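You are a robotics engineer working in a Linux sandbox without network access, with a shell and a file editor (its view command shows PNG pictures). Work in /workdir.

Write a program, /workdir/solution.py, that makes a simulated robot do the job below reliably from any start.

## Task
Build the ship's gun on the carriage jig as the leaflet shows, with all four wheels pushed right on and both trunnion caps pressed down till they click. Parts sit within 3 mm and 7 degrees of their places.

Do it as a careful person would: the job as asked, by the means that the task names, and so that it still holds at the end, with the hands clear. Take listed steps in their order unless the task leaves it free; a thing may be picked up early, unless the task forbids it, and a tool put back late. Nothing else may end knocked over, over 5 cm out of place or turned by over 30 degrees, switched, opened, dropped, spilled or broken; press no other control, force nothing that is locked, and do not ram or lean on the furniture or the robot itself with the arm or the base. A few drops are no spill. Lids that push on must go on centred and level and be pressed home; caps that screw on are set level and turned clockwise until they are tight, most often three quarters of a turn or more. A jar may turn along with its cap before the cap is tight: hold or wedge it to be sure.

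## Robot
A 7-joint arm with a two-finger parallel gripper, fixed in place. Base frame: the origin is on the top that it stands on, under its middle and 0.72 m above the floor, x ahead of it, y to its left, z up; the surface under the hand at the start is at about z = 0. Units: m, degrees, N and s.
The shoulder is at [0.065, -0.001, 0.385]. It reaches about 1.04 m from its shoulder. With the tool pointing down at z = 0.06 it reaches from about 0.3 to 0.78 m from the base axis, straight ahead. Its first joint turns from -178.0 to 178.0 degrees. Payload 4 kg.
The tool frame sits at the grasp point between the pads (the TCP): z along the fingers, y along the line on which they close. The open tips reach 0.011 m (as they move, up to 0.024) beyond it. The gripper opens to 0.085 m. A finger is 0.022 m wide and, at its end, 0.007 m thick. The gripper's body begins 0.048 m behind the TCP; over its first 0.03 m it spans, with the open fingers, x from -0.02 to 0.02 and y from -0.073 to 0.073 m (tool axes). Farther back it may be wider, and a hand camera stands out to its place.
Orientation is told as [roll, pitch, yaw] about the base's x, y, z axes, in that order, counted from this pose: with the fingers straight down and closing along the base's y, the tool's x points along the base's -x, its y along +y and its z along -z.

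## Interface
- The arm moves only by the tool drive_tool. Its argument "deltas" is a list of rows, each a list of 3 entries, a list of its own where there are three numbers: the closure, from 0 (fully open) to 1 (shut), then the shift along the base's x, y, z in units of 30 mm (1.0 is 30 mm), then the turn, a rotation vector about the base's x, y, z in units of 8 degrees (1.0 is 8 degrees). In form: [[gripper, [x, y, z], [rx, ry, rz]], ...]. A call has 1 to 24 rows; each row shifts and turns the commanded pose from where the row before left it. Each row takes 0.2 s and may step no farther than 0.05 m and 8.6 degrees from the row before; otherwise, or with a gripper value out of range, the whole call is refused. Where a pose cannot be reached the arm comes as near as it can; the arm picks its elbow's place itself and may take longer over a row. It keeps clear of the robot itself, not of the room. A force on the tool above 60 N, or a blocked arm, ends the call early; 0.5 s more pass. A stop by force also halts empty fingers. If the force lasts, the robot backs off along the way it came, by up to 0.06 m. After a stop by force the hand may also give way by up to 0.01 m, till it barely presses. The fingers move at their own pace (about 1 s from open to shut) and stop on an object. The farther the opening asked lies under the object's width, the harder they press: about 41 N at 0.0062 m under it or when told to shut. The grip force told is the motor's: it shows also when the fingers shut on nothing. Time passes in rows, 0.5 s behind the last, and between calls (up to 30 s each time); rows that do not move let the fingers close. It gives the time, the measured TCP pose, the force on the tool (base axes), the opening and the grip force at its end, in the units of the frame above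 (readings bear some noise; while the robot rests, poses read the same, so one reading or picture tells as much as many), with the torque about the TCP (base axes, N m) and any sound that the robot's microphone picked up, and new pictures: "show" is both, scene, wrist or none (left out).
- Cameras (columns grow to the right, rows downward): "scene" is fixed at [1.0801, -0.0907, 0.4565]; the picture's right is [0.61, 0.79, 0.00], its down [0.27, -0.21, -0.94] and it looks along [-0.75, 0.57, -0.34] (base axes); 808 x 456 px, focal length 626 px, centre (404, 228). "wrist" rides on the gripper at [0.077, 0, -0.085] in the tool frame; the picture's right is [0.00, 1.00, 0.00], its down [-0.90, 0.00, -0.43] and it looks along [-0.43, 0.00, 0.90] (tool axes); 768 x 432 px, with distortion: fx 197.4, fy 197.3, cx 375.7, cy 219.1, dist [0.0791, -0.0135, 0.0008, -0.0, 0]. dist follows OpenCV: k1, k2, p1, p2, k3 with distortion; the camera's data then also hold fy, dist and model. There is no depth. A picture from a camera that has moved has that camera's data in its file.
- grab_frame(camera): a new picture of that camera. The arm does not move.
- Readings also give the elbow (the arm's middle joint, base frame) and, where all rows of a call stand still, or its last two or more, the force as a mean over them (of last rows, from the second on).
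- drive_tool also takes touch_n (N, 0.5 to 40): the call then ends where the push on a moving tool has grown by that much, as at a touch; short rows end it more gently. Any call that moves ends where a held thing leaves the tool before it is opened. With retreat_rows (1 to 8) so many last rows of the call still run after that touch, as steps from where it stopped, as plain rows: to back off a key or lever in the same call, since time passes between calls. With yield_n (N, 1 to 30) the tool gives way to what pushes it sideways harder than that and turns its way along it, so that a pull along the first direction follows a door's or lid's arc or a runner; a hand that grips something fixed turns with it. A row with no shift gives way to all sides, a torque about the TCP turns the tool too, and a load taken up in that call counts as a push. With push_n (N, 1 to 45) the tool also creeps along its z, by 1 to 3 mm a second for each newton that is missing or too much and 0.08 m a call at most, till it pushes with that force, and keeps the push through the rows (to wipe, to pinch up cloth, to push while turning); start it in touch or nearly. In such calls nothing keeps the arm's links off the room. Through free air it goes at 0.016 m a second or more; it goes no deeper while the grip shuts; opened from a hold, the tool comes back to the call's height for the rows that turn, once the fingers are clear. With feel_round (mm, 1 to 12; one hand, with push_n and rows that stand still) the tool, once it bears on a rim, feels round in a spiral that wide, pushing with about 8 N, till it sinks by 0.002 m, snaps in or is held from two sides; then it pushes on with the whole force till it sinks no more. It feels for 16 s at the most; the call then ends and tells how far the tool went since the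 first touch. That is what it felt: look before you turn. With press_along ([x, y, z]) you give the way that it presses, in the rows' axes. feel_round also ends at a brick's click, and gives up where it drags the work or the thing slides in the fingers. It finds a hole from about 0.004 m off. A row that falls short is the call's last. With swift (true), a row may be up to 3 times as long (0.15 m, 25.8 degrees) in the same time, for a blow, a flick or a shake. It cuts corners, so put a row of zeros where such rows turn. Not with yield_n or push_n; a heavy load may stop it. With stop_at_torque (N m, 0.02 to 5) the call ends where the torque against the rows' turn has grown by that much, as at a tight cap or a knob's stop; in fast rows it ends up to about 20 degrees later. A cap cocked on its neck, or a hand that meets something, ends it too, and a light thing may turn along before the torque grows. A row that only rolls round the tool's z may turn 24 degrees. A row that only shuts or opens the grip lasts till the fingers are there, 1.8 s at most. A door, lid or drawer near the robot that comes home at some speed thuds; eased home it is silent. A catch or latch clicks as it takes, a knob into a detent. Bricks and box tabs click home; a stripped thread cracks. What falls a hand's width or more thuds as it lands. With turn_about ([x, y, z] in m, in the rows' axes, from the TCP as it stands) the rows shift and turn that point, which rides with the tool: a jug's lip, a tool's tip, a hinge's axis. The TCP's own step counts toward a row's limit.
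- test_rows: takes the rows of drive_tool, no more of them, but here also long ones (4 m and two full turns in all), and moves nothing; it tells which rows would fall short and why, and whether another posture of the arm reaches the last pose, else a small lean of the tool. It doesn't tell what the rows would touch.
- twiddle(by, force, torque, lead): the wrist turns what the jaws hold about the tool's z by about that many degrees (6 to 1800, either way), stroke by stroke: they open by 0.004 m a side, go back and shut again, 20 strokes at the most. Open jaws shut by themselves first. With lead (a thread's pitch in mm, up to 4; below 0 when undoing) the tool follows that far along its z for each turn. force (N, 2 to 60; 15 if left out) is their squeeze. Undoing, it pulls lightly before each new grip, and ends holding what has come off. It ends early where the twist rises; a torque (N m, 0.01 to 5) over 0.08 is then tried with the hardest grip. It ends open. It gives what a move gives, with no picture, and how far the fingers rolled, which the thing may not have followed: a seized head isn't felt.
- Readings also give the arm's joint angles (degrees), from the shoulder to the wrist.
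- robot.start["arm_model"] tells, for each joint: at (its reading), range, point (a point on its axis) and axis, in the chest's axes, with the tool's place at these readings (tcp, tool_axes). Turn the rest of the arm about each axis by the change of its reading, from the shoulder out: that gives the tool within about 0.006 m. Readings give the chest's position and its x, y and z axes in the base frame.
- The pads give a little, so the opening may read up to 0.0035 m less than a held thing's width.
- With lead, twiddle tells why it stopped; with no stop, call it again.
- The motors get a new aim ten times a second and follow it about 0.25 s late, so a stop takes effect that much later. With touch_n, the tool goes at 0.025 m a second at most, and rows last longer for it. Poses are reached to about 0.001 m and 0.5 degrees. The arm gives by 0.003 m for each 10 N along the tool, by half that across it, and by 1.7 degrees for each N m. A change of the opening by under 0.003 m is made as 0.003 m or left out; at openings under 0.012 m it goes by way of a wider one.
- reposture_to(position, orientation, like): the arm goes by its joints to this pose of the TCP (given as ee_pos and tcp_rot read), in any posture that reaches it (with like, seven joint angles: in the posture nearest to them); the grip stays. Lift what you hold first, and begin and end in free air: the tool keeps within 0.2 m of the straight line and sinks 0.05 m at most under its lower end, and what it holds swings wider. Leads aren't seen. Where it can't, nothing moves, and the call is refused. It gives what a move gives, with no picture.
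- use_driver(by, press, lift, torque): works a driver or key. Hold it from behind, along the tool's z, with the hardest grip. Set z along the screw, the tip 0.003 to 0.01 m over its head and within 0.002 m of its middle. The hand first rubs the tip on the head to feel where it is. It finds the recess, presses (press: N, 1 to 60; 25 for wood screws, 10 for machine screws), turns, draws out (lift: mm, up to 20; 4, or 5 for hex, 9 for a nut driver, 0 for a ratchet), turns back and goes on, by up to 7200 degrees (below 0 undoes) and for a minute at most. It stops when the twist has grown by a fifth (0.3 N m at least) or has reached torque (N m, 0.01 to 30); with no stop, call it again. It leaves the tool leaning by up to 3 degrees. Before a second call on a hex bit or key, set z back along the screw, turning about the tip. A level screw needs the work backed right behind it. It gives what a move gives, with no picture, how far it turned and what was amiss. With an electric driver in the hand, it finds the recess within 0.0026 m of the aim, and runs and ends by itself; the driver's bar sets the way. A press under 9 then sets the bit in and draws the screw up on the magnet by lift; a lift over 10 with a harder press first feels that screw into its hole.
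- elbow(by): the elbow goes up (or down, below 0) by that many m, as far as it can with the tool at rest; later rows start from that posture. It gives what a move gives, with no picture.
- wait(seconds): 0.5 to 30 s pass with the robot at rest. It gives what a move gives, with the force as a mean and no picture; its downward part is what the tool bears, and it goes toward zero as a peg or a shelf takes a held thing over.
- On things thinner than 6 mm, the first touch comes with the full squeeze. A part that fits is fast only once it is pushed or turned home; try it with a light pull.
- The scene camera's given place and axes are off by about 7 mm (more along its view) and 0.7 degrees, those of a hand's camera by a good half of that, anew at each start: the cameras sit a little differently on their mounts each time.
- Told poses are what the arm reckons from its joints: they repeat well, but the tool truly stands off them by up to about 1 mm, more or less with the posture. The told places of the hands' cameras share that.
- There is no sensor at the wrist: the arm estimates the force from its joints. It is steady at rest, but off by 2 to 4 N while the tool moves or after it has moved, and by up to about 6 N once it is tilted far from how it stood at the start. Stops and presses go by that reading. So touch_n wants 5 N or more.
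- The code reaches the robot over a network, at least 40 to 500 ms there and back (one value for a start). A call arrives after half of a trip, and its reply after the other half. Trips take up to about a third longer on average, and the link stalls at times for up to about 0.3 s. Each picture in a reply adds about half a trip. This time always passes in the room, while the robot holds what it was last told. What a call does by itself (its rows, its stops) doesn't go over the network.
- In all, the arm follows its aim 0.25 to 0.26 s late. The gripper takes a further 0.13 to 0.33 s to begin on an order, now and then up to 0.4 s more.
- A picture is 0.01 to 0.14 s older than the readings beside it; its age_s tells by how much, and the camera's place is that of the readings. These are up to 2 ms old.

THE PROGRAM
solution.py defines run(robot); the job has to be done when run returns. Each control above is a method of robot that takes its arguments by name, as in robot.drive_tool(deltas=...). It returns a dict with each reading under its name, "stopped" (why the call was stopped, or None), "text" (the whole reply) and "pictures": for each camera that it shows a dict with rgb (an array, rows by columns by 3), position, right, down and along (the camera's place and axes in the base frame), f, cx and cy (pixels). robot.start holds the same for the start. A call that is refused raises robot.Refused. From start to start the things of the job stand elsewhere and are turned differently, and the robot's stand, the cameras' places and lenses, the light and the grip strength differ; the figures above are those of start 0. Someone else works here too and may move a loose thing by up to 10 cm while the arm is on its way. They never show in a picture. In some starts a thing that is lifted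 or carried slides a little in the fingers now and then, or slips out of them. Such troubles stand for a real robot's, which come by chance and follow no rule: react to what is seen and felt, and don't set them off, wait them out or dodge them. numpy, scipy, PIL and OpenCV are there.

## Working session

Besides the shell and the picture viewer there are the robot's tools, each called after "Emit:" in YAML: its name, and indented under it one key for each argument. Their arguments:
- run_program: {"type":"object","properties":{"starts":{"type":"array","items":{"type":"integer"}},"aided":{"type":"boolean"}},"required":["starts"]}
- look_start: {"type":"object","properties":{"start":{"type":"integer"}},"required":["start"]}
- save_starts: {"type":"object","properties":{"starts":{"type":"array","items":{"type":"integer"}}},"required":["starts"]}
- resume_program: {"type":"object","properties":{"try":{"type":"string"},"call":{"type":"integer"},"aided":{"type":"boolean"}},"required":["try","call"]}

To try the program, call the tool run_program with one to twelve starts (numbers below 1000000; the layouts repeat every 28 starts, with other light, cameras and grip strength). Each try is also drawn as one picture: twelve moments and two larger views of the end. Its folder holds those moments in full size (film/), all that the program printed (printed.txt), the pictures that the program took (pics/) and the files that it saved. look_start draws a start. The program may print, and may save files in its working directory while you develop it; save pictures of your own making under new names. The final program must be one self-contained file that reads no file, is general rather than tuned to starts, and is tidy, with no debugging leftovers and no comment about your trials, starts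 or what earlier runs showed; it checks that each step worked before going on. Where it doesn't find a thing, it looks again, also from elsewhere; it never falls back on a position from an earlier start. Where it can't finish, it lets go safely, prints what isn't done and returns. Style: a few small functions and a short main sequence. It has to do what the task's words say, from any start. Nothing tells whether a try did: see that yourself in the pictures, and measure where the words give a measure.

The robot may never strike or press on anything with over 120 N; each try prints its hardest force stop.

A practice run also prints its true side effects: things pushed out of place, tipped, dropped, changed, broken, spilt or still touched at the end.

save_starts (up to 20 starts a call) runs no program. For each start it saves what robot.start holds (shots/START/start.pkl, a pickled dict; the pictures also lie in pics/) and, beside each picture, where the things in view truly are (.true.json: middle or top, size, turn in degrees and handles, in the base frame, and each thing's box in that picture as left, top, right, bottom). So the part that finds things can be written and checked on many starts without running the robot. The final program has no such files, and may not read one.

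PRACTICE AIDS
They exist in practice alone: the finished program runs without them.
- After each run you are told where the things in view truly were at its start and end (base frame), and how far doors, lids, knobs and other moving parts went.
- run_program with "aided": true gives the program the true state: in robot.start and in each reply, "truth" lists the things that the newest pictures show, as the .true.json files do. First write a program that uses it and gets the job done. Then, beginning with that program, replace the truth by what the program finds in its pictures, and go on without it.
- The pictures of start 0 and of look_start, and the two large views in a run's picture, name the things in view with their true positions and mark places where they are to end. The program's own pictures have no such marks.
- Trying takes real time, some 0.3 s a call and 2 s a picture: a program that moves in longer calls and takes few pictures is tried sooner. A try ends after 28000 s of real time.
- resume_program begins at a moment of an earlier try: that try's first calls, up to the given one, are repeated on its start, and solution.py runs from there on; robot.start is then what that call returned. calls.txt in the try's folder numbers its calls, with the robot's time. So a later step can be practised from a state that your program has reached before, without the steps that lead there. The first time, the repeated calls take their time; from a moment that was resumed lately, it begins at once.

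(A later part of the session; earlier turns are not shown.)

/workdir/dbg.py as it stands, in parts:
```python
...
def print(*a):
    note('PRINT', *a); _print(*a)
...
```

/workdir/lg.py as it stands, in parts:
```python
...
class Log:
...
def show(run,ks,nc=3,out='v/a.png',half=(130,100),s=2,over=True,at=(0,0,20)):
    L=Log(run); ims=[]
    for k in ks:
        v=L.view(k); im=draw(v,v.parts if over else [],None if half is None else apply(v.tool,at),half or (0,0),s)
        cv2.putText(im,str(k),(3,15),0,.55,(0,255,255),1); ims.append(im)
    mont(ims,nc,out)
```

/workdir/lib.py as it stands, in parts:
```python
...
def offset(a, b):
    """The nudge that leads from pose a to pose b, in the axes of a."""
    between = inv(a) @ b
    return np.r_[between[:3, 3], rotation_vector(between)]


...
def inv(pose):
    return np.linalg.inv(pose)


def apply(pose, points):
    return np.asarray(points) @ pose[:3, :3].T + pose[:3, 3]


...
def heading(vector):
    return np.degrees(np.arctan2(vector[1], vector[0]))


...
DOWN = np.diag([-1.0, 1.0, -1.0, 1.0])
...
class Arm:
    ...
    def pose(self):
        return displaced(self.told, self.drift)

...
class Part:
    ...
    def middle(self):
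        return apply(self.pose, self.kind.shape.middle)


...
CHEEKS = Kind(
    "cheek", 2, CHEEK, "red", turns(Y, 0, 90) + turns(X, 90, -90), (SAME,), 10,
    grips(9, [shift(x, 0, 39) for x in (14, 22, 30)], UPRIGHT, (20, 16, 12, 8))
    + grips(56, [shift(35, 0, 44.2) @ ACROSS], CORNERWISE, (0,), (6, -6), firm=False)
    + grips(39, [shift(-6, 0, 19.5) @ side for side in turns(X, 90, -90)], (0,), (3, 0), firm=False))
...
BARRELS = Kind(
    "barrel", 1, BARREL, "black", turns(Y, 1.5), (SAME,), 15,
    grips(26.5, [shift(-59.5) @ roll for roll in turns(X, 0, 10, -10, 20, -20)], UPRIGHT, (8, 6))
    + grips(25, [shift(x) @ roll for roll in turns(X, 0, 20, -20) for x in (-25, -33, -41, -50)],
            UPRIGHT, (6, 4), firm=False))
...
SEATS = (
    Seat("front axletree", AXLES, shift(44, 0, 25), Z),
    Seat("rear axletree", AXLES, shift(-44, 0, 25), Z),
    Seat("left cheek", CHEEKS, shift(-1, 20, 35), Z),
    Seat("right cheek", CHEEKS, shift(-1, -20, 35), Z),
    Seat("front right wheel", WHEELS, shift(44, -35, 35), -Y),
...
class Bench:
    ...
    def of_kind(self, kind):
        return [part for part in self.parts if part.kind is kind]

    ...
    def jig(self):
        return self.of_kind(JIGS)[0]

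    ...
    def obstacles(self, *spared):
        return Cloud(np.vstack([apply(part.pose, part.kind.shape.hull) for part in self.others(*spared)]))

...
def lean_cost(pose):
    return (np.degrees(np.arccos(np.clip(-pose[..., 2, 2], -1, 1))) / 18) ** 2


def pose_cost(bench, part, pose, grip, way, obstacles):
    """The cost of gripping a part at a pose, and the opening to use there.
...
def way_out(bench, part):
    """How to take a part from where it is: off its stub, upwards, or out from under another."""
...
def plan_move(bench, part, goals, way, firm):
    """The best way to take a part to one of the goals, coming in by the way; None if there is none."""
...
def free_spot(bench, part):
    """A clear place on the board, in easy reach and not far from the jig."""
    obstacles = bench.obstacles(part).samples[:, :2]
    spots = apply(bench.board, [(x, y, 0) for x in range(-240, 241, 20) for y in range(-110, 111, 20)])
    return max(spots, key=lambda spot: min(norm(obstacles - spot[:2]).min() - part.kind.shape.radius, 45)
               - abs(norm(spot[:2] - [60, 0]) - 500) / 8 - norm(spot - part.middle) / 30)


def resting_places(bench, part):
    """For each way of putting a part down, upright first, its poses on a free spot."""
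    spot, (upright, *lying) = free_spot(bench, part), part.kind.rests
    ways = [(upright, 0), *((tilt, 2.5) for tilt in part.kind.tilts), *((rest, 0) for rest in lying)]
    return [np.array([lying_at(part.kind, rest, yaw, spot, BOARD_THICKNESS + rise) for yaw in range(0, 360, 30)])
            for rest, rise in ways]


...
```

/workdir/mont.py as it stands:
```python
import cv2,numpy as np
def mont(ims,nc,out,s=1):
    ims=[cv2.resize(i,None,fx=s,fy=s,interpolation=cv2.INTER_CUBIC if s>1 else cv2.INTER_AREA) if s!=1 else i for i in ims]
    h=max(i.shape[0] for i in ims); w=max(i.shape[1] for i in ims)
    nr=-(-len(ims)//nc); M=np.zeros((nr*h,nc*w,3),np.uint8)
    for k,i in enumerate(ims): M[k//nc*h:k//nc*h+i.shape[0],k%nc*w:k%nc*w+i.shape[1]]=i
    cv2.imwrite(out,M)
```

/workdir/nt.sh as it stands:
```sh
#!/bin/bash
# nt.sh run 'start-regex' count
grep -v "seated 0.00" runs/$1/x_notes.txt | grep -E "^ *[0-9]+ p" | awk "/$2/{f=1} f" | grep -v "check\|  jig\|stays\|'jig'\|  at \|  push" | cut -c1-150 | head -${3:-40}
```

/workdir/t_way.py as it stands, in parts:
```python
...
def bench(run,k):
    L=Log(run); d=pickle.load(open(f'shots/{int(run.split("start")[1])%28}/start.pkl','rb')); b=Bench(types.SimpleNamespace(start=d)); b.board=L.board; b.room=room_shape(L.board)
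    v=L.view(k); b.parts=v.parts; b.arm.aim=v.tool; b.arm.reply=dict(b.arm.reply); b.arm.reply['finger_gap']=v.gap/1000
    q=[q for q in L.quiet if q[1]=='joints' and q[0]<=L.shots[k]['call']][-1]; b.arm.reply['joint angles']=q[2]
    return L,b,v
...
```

```bash
cd /workdir && export OMP_NUM_THREADS=1 OPENBLAS_NUM_THREADS=1 && python3 - <<'E'
from lg import *
L=Log('038_start76')
for q in L.quiet:
    if 55<=q[0]<=70 and q[1]=='joints': print(q[0],q[3],q[4],q[5])
for k in (20,21,22,37,38):
    h=L.shots[k]; print(k,h['call'],[ (P[:3,3].round(1), P[2,:3].round(2), round(heading(P[:3,1]))) for n,P,s in h['parts'] if n=='axletree' and s is None], [(t['centre'],t['yaw'],t['tilt']) for t in (h['truth']['things'] if isinstance(h['truth'],dict) else h['truth']) if t['name']=='axletree'])
show('038_start76',[19,20,21,22,37,38],3,half=(150,110),s=2)
E
sed -n 60,68p runs/038_start76/calls.txt | cut -c1-260
```

```text
56 [0.4394, 0.3915, 0.0697] [1.3, 2.6, 0.4] 0.0279
58 [0.4502, 0.302, 0.0693] [1.3, 3.7, -0.6] 0.0279
60 [0.4497, 0.3019, 0.0694] [-0.2, 3.1, -0.1] 0.0744
61 [0.4752, 0.3497, 0.0636] [0.4, 1.9, -0.6] 0.0744
63 [0.4751, 0.3493, 0.0458] [0.5, 1.2, 0.0] 0.0744
64 [0.4745, 0.3492, 0.0317] [2.9, 2.6, 0.5] 0.0744
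65 [0.4756, 0.3487, 0.0343] [1.2, 2.1, -0.2] 0.0537
66 [0.4755, 0.3491, 0.0342] [1.2, 2.9, -1.9] 0.0748
67 [0.4752, 0.3489, 0.0491] [1.5, 1.0, 0.5] 0.0748
68 [0.4755, 0.3497, 0.1699] [1.4, 0.6, -2.0] 0.0748
69 [0.3044, 0.4264, 0.1581] [1.6, 3.1, 0.4] 0.0748
20 59 [(array([463.9, 348.6,   7. ]), array([-1.,  0.,  0.]), 96)] [([0.255, 0.444, 0.044], -90.0, 0), ([0.474, 0.35, 0.007], -6.0, 90)]
21 62 [(array([463.9, 348.6,   7. ]), array([-1., -0., -0.]), 96)] [([0.255, 0.444, 0.044], -90.0, 0), ([0.474, 0.35, 0.007], -6.0, 90)]
22 70 [(array([463.9, 348.5,   7. ]), array([-1.,  0., -0.]), 96)] [([0.255, 0.444, 0.044], -90.0, 0), ([0.473, 0.359, 0.007], 3.0, 90)]
37 103 [(array([463.4, 358.2,   7. ]), array([-1.,  0.,  0.]), 97)] [([0.255, 0.444, 0.044], -90.0, 0), ([0.473, 0.359, 0.007], 3.0, 90)]
38 106 [(array([463.3, 358.2,   7. ]), array([-1., -0., -0.]), 97)] [([0.255, 0.444, 0.044], -90.0, 0), ([0.473, 0.359, 0.007], 3.0, 90)]
60 128.6 s drive_tool
61 129.9 s drive_tool
62 130.2 s grab_frame
63 131.9 s drive_tool
64 133.7 s drive_tool
65 136.1 s drive_tool
66 137.6 s drive_tool
67 138.8 s drive_tool
68 141.3 s drive_tool
```

View /workdir/v/a.png

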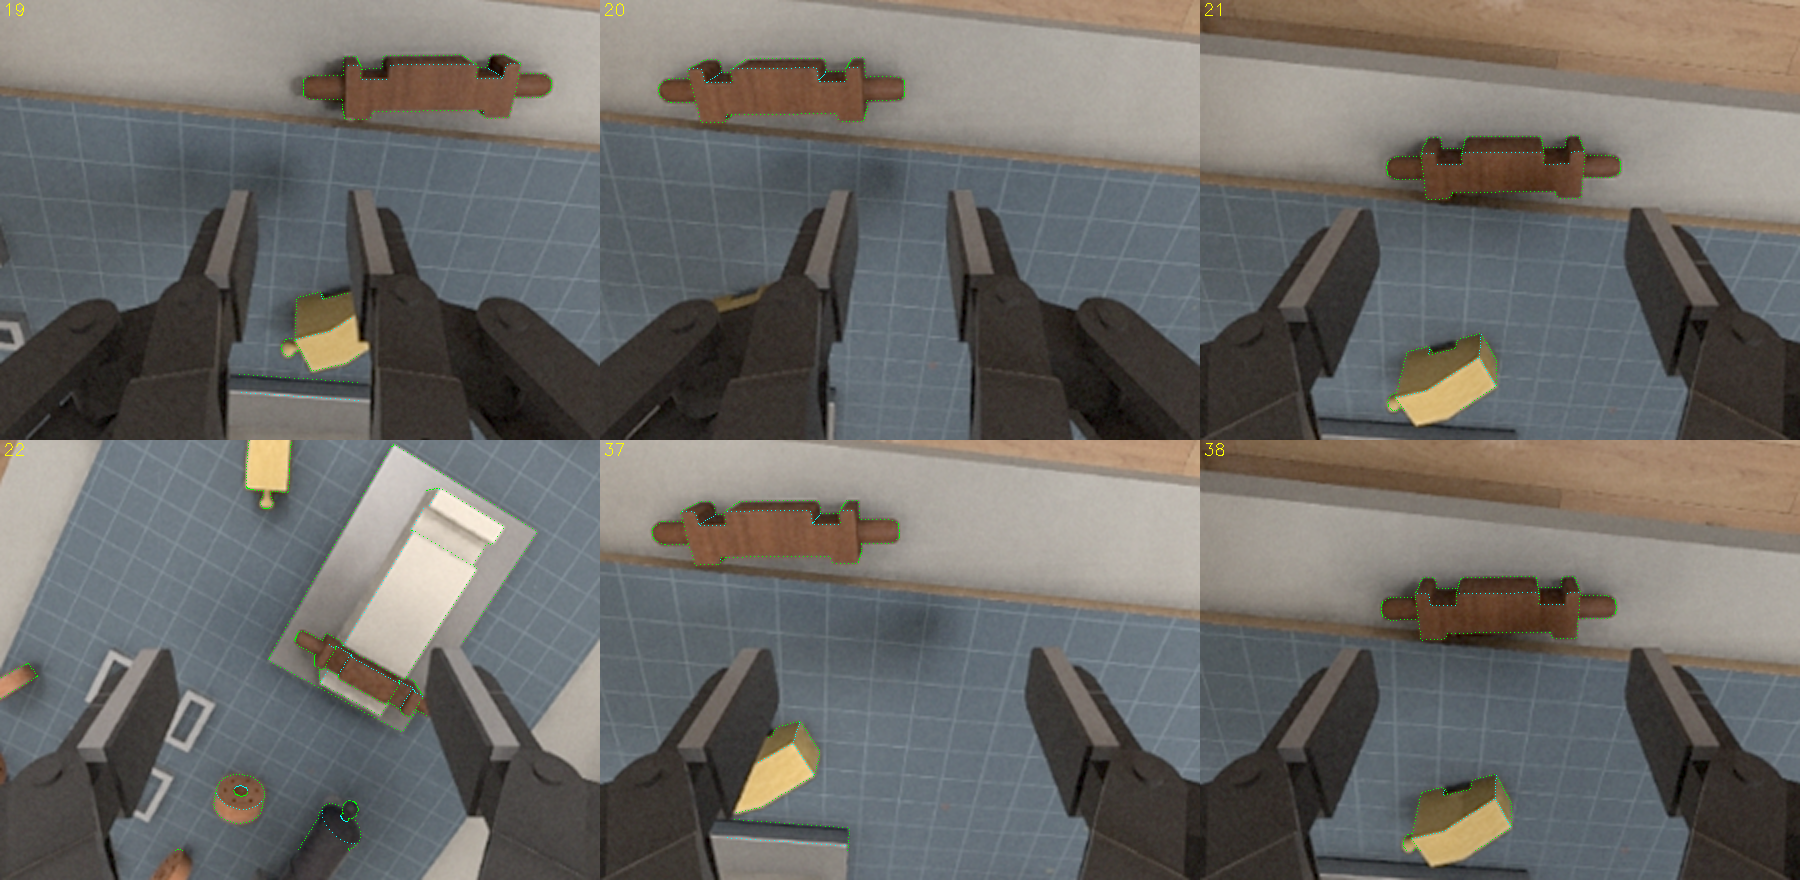

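```bash
cd /workdir && export OMP_NUM_THREADS=1 OPENBLAS_NUM_THREADS=1 && python3 - <<'E'
from lg import *
L=Log('038_start68')
for k in (72,73,76,77,94,95):
    h=L.shots[k]; print(k,h['call'],[ (apply(inv(L.board),P[:3,3]).round(1), P[2,:3].round(2), round(heading(P[:3,0]))) for n,P,s in h['parts'] if n=='cheek' and s is None], [(t['centre'],t['yaw'],t['tilt']) for t in (h['truth']['things'] if isinstance(h['truth'],dict) else h['truth']) if t['name']=='carriage cheek'])
show('038_start68',[72,73,76,77,94,95],3,half=(150,110),s=2,at=(0,0,50))
E
./nt.sh 038_start45 'did not follow' 0;  grep -n "barrel" runs/038_start45/x_notes.txt | grep -v "check\|\['jig" | head; ./nt.sh 038_start45 'drag barrel' 32; ./nt.sh 038_start47 'regrip quoin' 14
```

```text
72 247 [(array([-208.4,   62.4,   14.6]), array([-0.  , -1.  ,  0.01]), 169)] [([0.401, 0.385, 0.071], -180.0, 0), ([0.604, 0.352, 0.024], 169.0, 90)]
73 249 [(array([-208.4,   62.4,   14.6]), array([-0.  , -1.  ,  0.01]), 169)] [([0.401, 0.385, 0.071], -180.0, 0), ([0.604, 0.352, 0.024], 169.0, 90)]
76 260 [(array([-174.8,   62. ,    4.6]), array([ 0., -1., -0.]), 167)] [([0.401, 0.385, 0.071], -180.0, 0), ([0.569, 0.352, 0.014], 167.0, 90)]
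77 262 [(array([-174.8,   62. ,    4.6]), array([ 0., -1., -0.]), 167)] [([0.401, 0.385, 0.071], -180.0, 0), ([0.569, 0.352, 0.014], 167.0, 90)]
94 306 [(array([-175.4,   61.7,    4.6]), array([-0., -1., -0.]), 167)] [([0.401, 0.385, 0.071], -180.0, 0), ([0.569, 0.353, 0.014], 167.0, 90)]
95 308 [(array([-175.4,   61.7,    4.6]), array([-0., -1., -0.]), 167)] [([0.401, 0.385, 0.071], -180.0, 0), ([0.569, 0.353, 0.014], 167.0, 90)]
111:338 p103 regrip barrel 3.41 [ 35.4   0.0 -17.3   0.0  -8.0   0.0] 39 39
113:342 p105 regrip barrel 6.74 [ 33.0  -6.7 -18.3 -20.0   0.0   0.0] 39 34
114:356 p109 picked barrel [ 0.2  0.6 -0.2  0.1  0.2  0.0] 26.00 24.00
117:369 p113 regrip barrel 4.38 [ 22.3   0.0 -19.3   0.0   8.0   0.0] 34 39
118:383 p117 picked barrel [-0.2  0.7 -0.1 -0.1 -0.1  0.1] 26.00 21.30
121:395 p121 regrip barrel 5.54 [ 20.0   0.0 -18.8   0.0  15.0   0.0] 31 39
122:408 p125 picked barrel [ 0.2  0.2 -0.2  0.0 -0.0  0.1] 26.00 23.00
126:424 p131 drag barrel [578.2 554.4  22.2] [  6.9 -39.4   0.0] (array([14.7721163 ,  2.60472266, -0.        ]), np.float64(-80.00000000000003))
130:433 p133   lost barrel 0.05
131:433 p133 PRINT the barrel did not follow the fingers
424 p131 drag barrel [578.2 554.4  22.2] [  6.9 -39.4   0.0] (array([14.7721163 ,  2.60472266, -0.        ]), np.float64(-80.00000000000003))
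427 p131   on top [ 0.0 -0.6  0.6] [-0.3 -1.9  3.0]
428 p131   dragged [  5.4 -37.8 -12.8] [0.1 0.8 1.3]
433 p133   rival 50.93 0.00 0.05
433 p133   lost barrel 0.05
433 p133 PRINT the barrel did not follow the fingers
466 p147 plan barrel 3.72 [ 55.0   0.0 -16.8   0.0  15.0   0.0] 40.50 40.50
479 p151 picked barrel [ 0.4  0.7 -0.2 -0.1  0.2  0.4] 27.20 18.30
482 p152   slid [-2.0  0.0  7.2 -0.0  0.1  0.0] 0.13 TRUE [ 0.2  0.2 29.9 19.4]
482 p152   swung [-0.0  0.2 30.0 -0.1 29.1 -0.1] 0.59
482 p152 PRINT the barrel sags in the fingers
485 p153   slid [ 0.2 -0.1  0.8  0.0  1.2  0.1] 0.20 TRUE [ 1.9  0.4  7.3 11.6]
485 p153   swung [ 2.2  0.7  6.7 -0.3  7.8 -0.4] 0.53
527 p169 plan barrel 3.96 [ 61.9  -3.0 -16.9 -10.0  -8.0   0.7] 40.50 40.50
543 p173 picked barrel [ 0.4  0.2 -0.3  0.0  0.2  0.1] 27.20 18.50
546 p174   slid [ 0.1 -0.1  1.1  0.1  1.4  0.3] 0.52 TRUE [ 0.7 -0.6  3.2 -3.1]
549 p175   slid [ 0.3 -0.0  2.0  0.0  1.4 -0.0] 0.53 TRUE [ 0.6 -0.0  2.5  3.7]
553 p176   slid [0.1 0.1 0.2 0.0 0.4 0.0] 0.49 TRUE [0.4 0.1 0.6 3.8]
553 p176   swung [ 0.9  0.1 -0.3 -0.2  1.2  0.0] 0.52
567 p178 plan left trunnion cap 1.76 [  0.0  -5.0 -23.8   0.0   0.0  90.0] 48 48
571 p180   lost trunnion cap 0.37
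571 p180 PRINT the trunnion cap is not where it was
604 p194 plan left trunnion cap 1.77 [  0.0  -5.0 -23.8   0.0   0.0  90.0] 48 48
617 p198 picked trunnion cap [0.3 0.3 0.1 0.1 0.3 0.1] 34.10 17.90
620 p199   slid [-0.0  0.2  0.1 -0.0  0.1  0.0] 0.78 TRUE [ 0.1 -0.0  0.1 -0.1]
624 p200   slid [ 0.0  0.1  0.0 -0.0 -0.0  0.0] 0.81 TRUE [ 0.4 -0.3 -0.1 -0.1]
649 p203 HEARD 'snap'
654 p205 plan right trunnion cap 1.77 [  0.0  -5.0 -23.8   0.0   0.0 -90.0] 48 48
665 p209 picked trunnion cap [ 0.1  0.1 -0.0 -0.1  0.1 -0.3] 34.10 18.00
668 p210   slid [ 0.0  0.1 -0.1 -0.1  0.4  0.1] 0.72 TRUE [ 0.5 -0.3  0.3 -0.1]
672 p211   slid [ 0.0  0.0 -0.0 -0.0  0.2  0.0] 0.85 TRUE [ 0.2 -0.5 -0.3  0.8]
696 p214 HEARD 'snap'
276 p79  regrip quoin 14.14 [  5.0 -14.5 -24.5 -35.2  35.2  84.9] 64 64
291 p83  picked quoin [ 0.0 -0.3 -0.5  0.2 -0.1  0.1] 50.00 19.00
295 p84    slid [-0.3 -0.1  0.7 -0.3  2.0  0.3] 0.74 TRUE [-0.0  0.4 -0.2 -0.4]
306 p85  !! [0.4456, 0.2487, 0.0893] [0.5, -0.1, -0.4] None [30.4, 46.5, -3.4, 105.2, -175.2, -27.6, -175.5]  can: row 24 (row 24: joint 5, 7 at its e
306 p85  PRINT the arm was stopped on its way
344 p99  plan quoin 0.60 [ 11.0   0.0 -36.6   0.0   0.0 180.0] 36 36
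357 p103 picked quoin [ 0.0  0.2 -0.6 -0.3  0.0  0.1] 22.00 19.80
360 p104   slid [ 0.4  0.1 -0.6  0.1  1.0  0.1] 0.71 TRUE [ 0.5 -0.2 -0.2 -0.4]
364 p105   slid [ 0.1 -0.0 -0.2  0.0 -0.6  0.1] 0.78 TRUE [0.4 0.3 0.8 0.9]
373 p107 plan barrel 0.31 [ 59.5   0.0 -15.4   0.0   0.0 180.0] 40.50 40.50
384 p111 picked barrel [-0.3 -0.3  0.1 -0.2 -0.0  0.3] 26.80 20.00
387 p112   slid [-0.7 -0.3 11.5  0.0 -2.5 -0.2] 0.39 TRUE [-0.2 -0.5 10.1  1.2]
387 p112   swung [-1.0 -0.3 10.3 -0.0 -9.6 -0.4] 0.60
389 p113   slid [-0.1  0.0  0.3 -0.0 -0.2 -0.0] 0.56 TRUE [ 0.7 -0.2  0.3  8.8]
```

View /workdir/v/a.png

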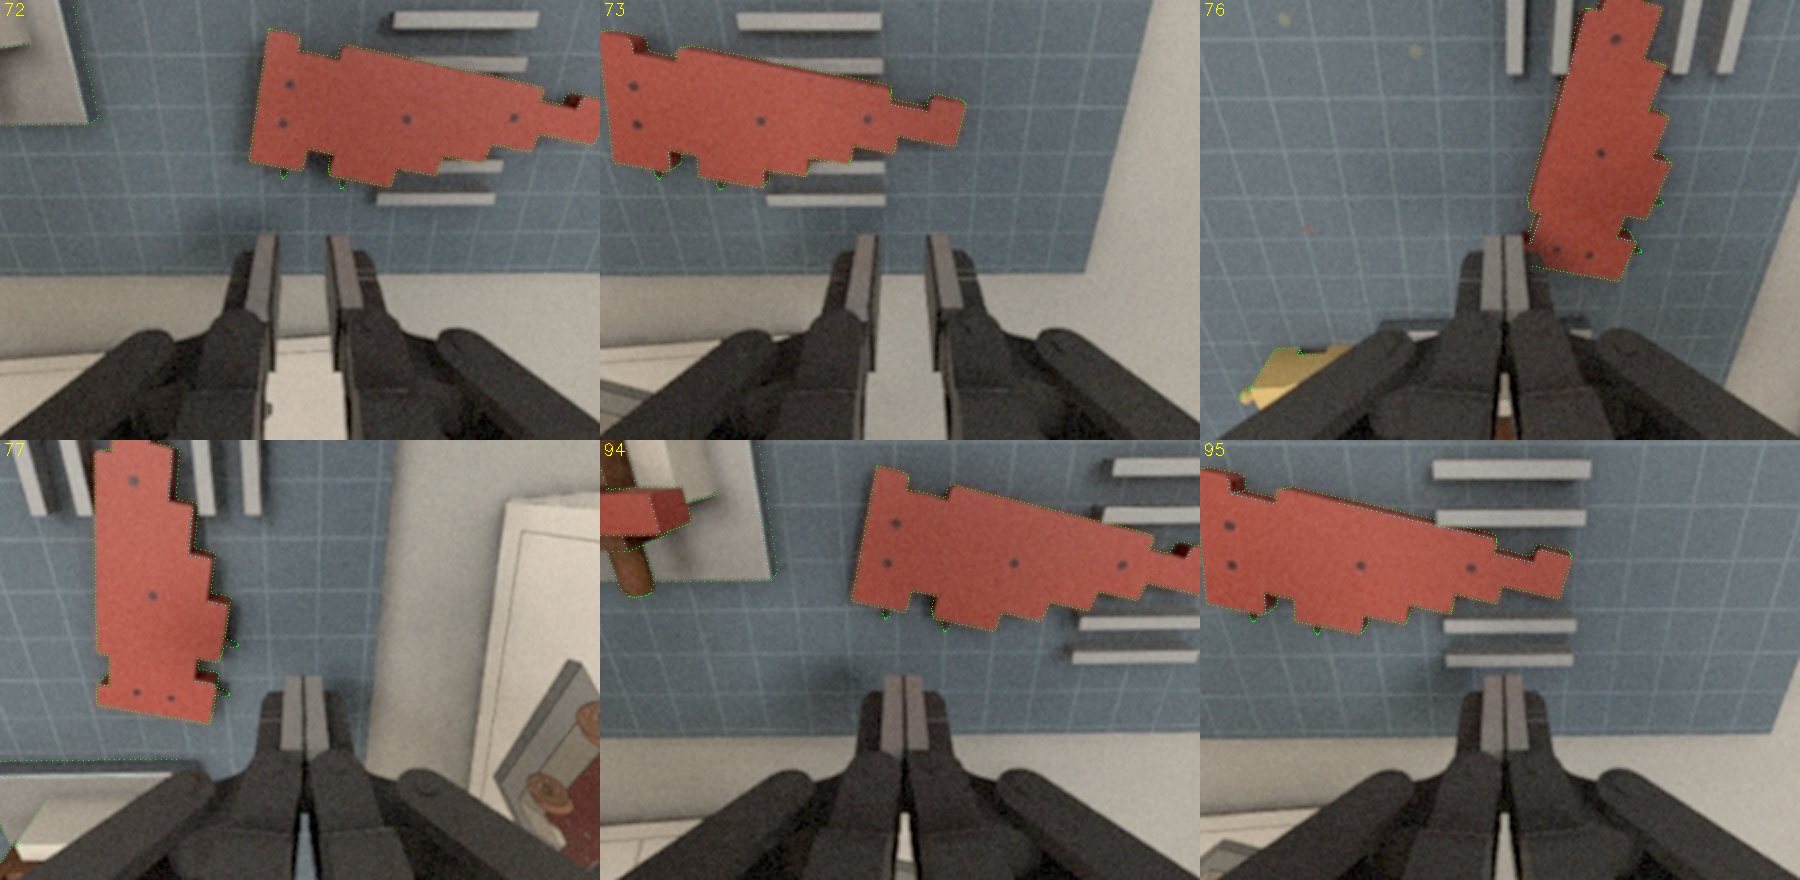

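```bash
cd /workdir && export OMP_NUM_THREADS=1 OPENBLAS_NUM_THREADS=1 && python3 - <<'E'
from t_way import *
L,b,v=bench('038_start68',77)
p=[q for q in b.of_kind(CHEEKS) if q.seat is None][0]
print('spot',apply(inv(b.board),free_spot(b,p)), free_spot(b,p), 'out',way_out(b,p))
obs=b.obstacles(p)
for g in CHEEKS.grips:
    if not g.firm and lean_cost(p.pose@g.tool)<11: print(g.width, round(float(lean_cost(p.pose@g.tool)),1), pose_cost(b,p,p.pose,g,20*Z,obs))
places=resting_places(b,p); now=p.pose
for r in (2,3):
  out=[]
  for P in places[r]:
    p.pose=P; pl=plan_move(b,p,places[0],20*Z,False); out.append(pl and round(pl.cost,1))
  print(r,out)
p.pose=now; print(p.pose[2], [P[0][2] for P in places])
print([ (q.kind.name, apply(inv(b.board),q.middle).round()) for q in b.parts])
E
sed -n 108,126p runs/038_start45/x_notes.txt | cut -c1-150
```

```text
spot [-180.  -70.    0.] [579.23041668 509.75463415   9.        ] out [ 0.  0. 20.]
56 9.3 (inf, 0)
56 9.3 (inf, 0)
56 9.3 (inf, 0)
56 9.3 (inf, 0)
56 6.3 (inf, 0)
56 6.3 (inf, 0)
56 6.3 (inf, 0)
56 6.3 (inf, 0)
56 3.8 (inf, 0)
56 3.8 (inf, 0)
56 3.8 (inf, 0)
56 3.8 (inf, 0)
39 0.0 (inf, 0)
39 0.0 (inf, 0)
39 0.0 (inf, 0)
39 0.0 (inf, 0)
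2 [np.float64(15.4), None, None, None, None, None, None, None, np.float64(14.7), np.float64(16.4), np.float64(15.0), None]
3 [None, None, None, np.float64(15.4), None, None, np.float64(16.3), np.float64(14.7), None, None, None, None]
[ 1.10659274e-06 -1.00000000e+00 -4.26563526e-06  1.35511968e+01] [array([0., 0., 1., 9.]), array([-1.000000e+00,  0.000000e+00,  6.123234e-17,  7.200000e+01]), array([0.000000e+00, 1.000000e+00, 6.123234e-17, 1.355000e+01]), array([ 0.000000e+00, -1.000000e+00,  6.123234e-17,  1.355000e+01])]
[('jig', array([-0., 35., 17.])), ('cheek', array([-1., 55., 61.])), ('barrel', array([198., 147.,  13.])), ('quoin', array([-46., -54.,  12.])), ('trunnion cap', array([275., -40.,  12.])), ('trunnion cap', array([275., -95.,  12.])), ('axletree', array([-44.,  35.,  35.])), ('axletree', array([44., 35., 35.])), ('wheel', array([202., -95.,  16.])), ('wheel', array([202., -40.,  16.])), ('wheel', array([140., -95.,  16.])), ('wheel', array([140., -40.,  16.])), ('cheek', array([-169.,   88.,    5.]))]
332 p101   at [-0.2 -0.0  0.1] [-1.3 -1.7  9.5]
338 p103   jig [-0.0  0.0 -0.0] 0.74 1
338 p103   check quoin [-0.3  0.1  0.6  0.1  0.1 -0.0] apart 0.74 seated 0.72 free 0.73
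338 p103 regrip barrel 3.41 [ 35.4   0.0 -17.3   0.0  -8.0   0.0] 39 39
342 p105 replan
342 p105 regrip barrel 6.74 [ 33.0  -6.7 -18.3 -20.0   0.0   0.0] 39 34
356 p109 picked barrel [ 0.2  0.6 -0.2  0.1  0.2  0.0] 26.00 24.00
359 p110   slid [ 0.0 -0.2 -0.7  0.0 -0.4  0.7] 0.59 TRUE [ 0.2  0.2  0.3 -2.7]
362 p111   slid [-0.0  0.0  0.4 -0.0  0.2 -0.0] 0.57 TRUE [-0.4 -0.3  0.5  2.3]
369 p113 regrip barrel 4.38 [ 22.3   0.0 -19.3   0.0   8.0   0.0] 34 39
383 p117 picked barrel [-0.2  0.7 -0.1 -0.1 -0.1  0.1] 26.00 21.30
386 p118   slid [ 0.0  0.0 -0.4 -0.1 -0.3  0.3] 0.54 TRUE [ 0.4  0.5  0.6 -4.4]
388 p119   slid [-0.1 -0.0  1.3  0.0  0.8  0.0] 0.63 TRUE [0.4 0.1 0.6 3.4]
395 p121 regrip barrel 5.54 [ 20.0   0.0 -18.8   0.0  15.0   0.0] 31 39
408 p125 picked barrel [ 0.2  0.2 -0.2  0.0 -0.0  0.1] 26.00 23.00
411 p126   slid [ 0.3  0.3 -0.4  0.1  2.0 -0.5] 0.52 TRUE [ 0.0  0.7  1.9 -1.6]
413 p127   slid [ 0.1  0.3 -0.4  0.1 -0.3 -0.3] 0.63 TRUE [-0.6 -0.1  1.8  2.5]
420 p129   rival 1.97 0.54 0.61
424 p131 drag barrel [578.2 554.4  22.2] [  6.9 -39.4   0.0] (array([14.7721163 ,  2.60472266, -0.        ]), np.float64(-80.00000000000003))
```

```bash
cd /workdir && export OMP_NUM_THREADS=1 OPENBLAS_NUM_THREADS=1 && python3 - <<'E'
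from t_way import *
for k in (104,112,120,128,146,168):
    L,b,v=bench('038_start45',k)
    p=b.of_kind(BARRELS)[0]; obs=b.obstacles(p); goal=b.jig.pose@SEATS[9].pose
    T=L.shots[k]['truth']; T=T['things'] if isinstance(T,dict) else T
    print(k,p.middle.round(), 'yaw',round(heading(p.pose[:3,0])),'up',p.pose[2,:3].round(2),'spot',free_spot(b,p).round(),[(t['centre'],t['yaw'],t['tilt']) for t in T if t['name']=='gun barrel'])
    G=[g for g in BARRELS.grips if g.firm]
    a=np.array([pose_cost(b,p,p.pose,g,20*Z,obs)[0] for g in G]); c=np.array([pose_cost(b,p,goal,g,33*Z,obs)[0] for g in G])
    print('   pick',np.isfinite(a).sum(),'put',np.isfinite(c).sum(),'both',np.isfinite(a+c).sum(),len(G))
print([(offset(DOWN,g.tool).round().tolist(),round(float(x),1)) for g,x in zip(G,c) if np.isfinite(x)][:30])
E
```

```text
104 [142. 335.  22.] yaw -86 up [-0.03 -0.12  0.99] spot [580. 550.   9.] [([0.142, 0.335, 0.022], -86.0, 11)]
   pick 0 put 48 both 0 210
112 [580. 550.  22.] yaw -90 up [-0.03  0.    1.  ] spot [580. 550.   9.] [([0.579, 0.551, 0.022], -90.0, 11)]
   pick 17 put 48 both 6 210
120 [580. 550.  22.] yaw -120 up [-0.03  0.    1.  ] spot [580. 550.   9.] [([0.581, 0.549, 0.022], -120.0, 11)]
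   pick 15 put 48 both 6 210
128 [580. 550.  22.] yaw -150 up [-0.03  0.    1.  ] spot [580. 550.   9.] [([0.578, 0.554, 0.022], -150.0, 20)]
   pick 14 put 48 both 6 210Traceback (most recent call last):
  File "<stdin>", line 4, in <module>
IndexError: list index out of range
```

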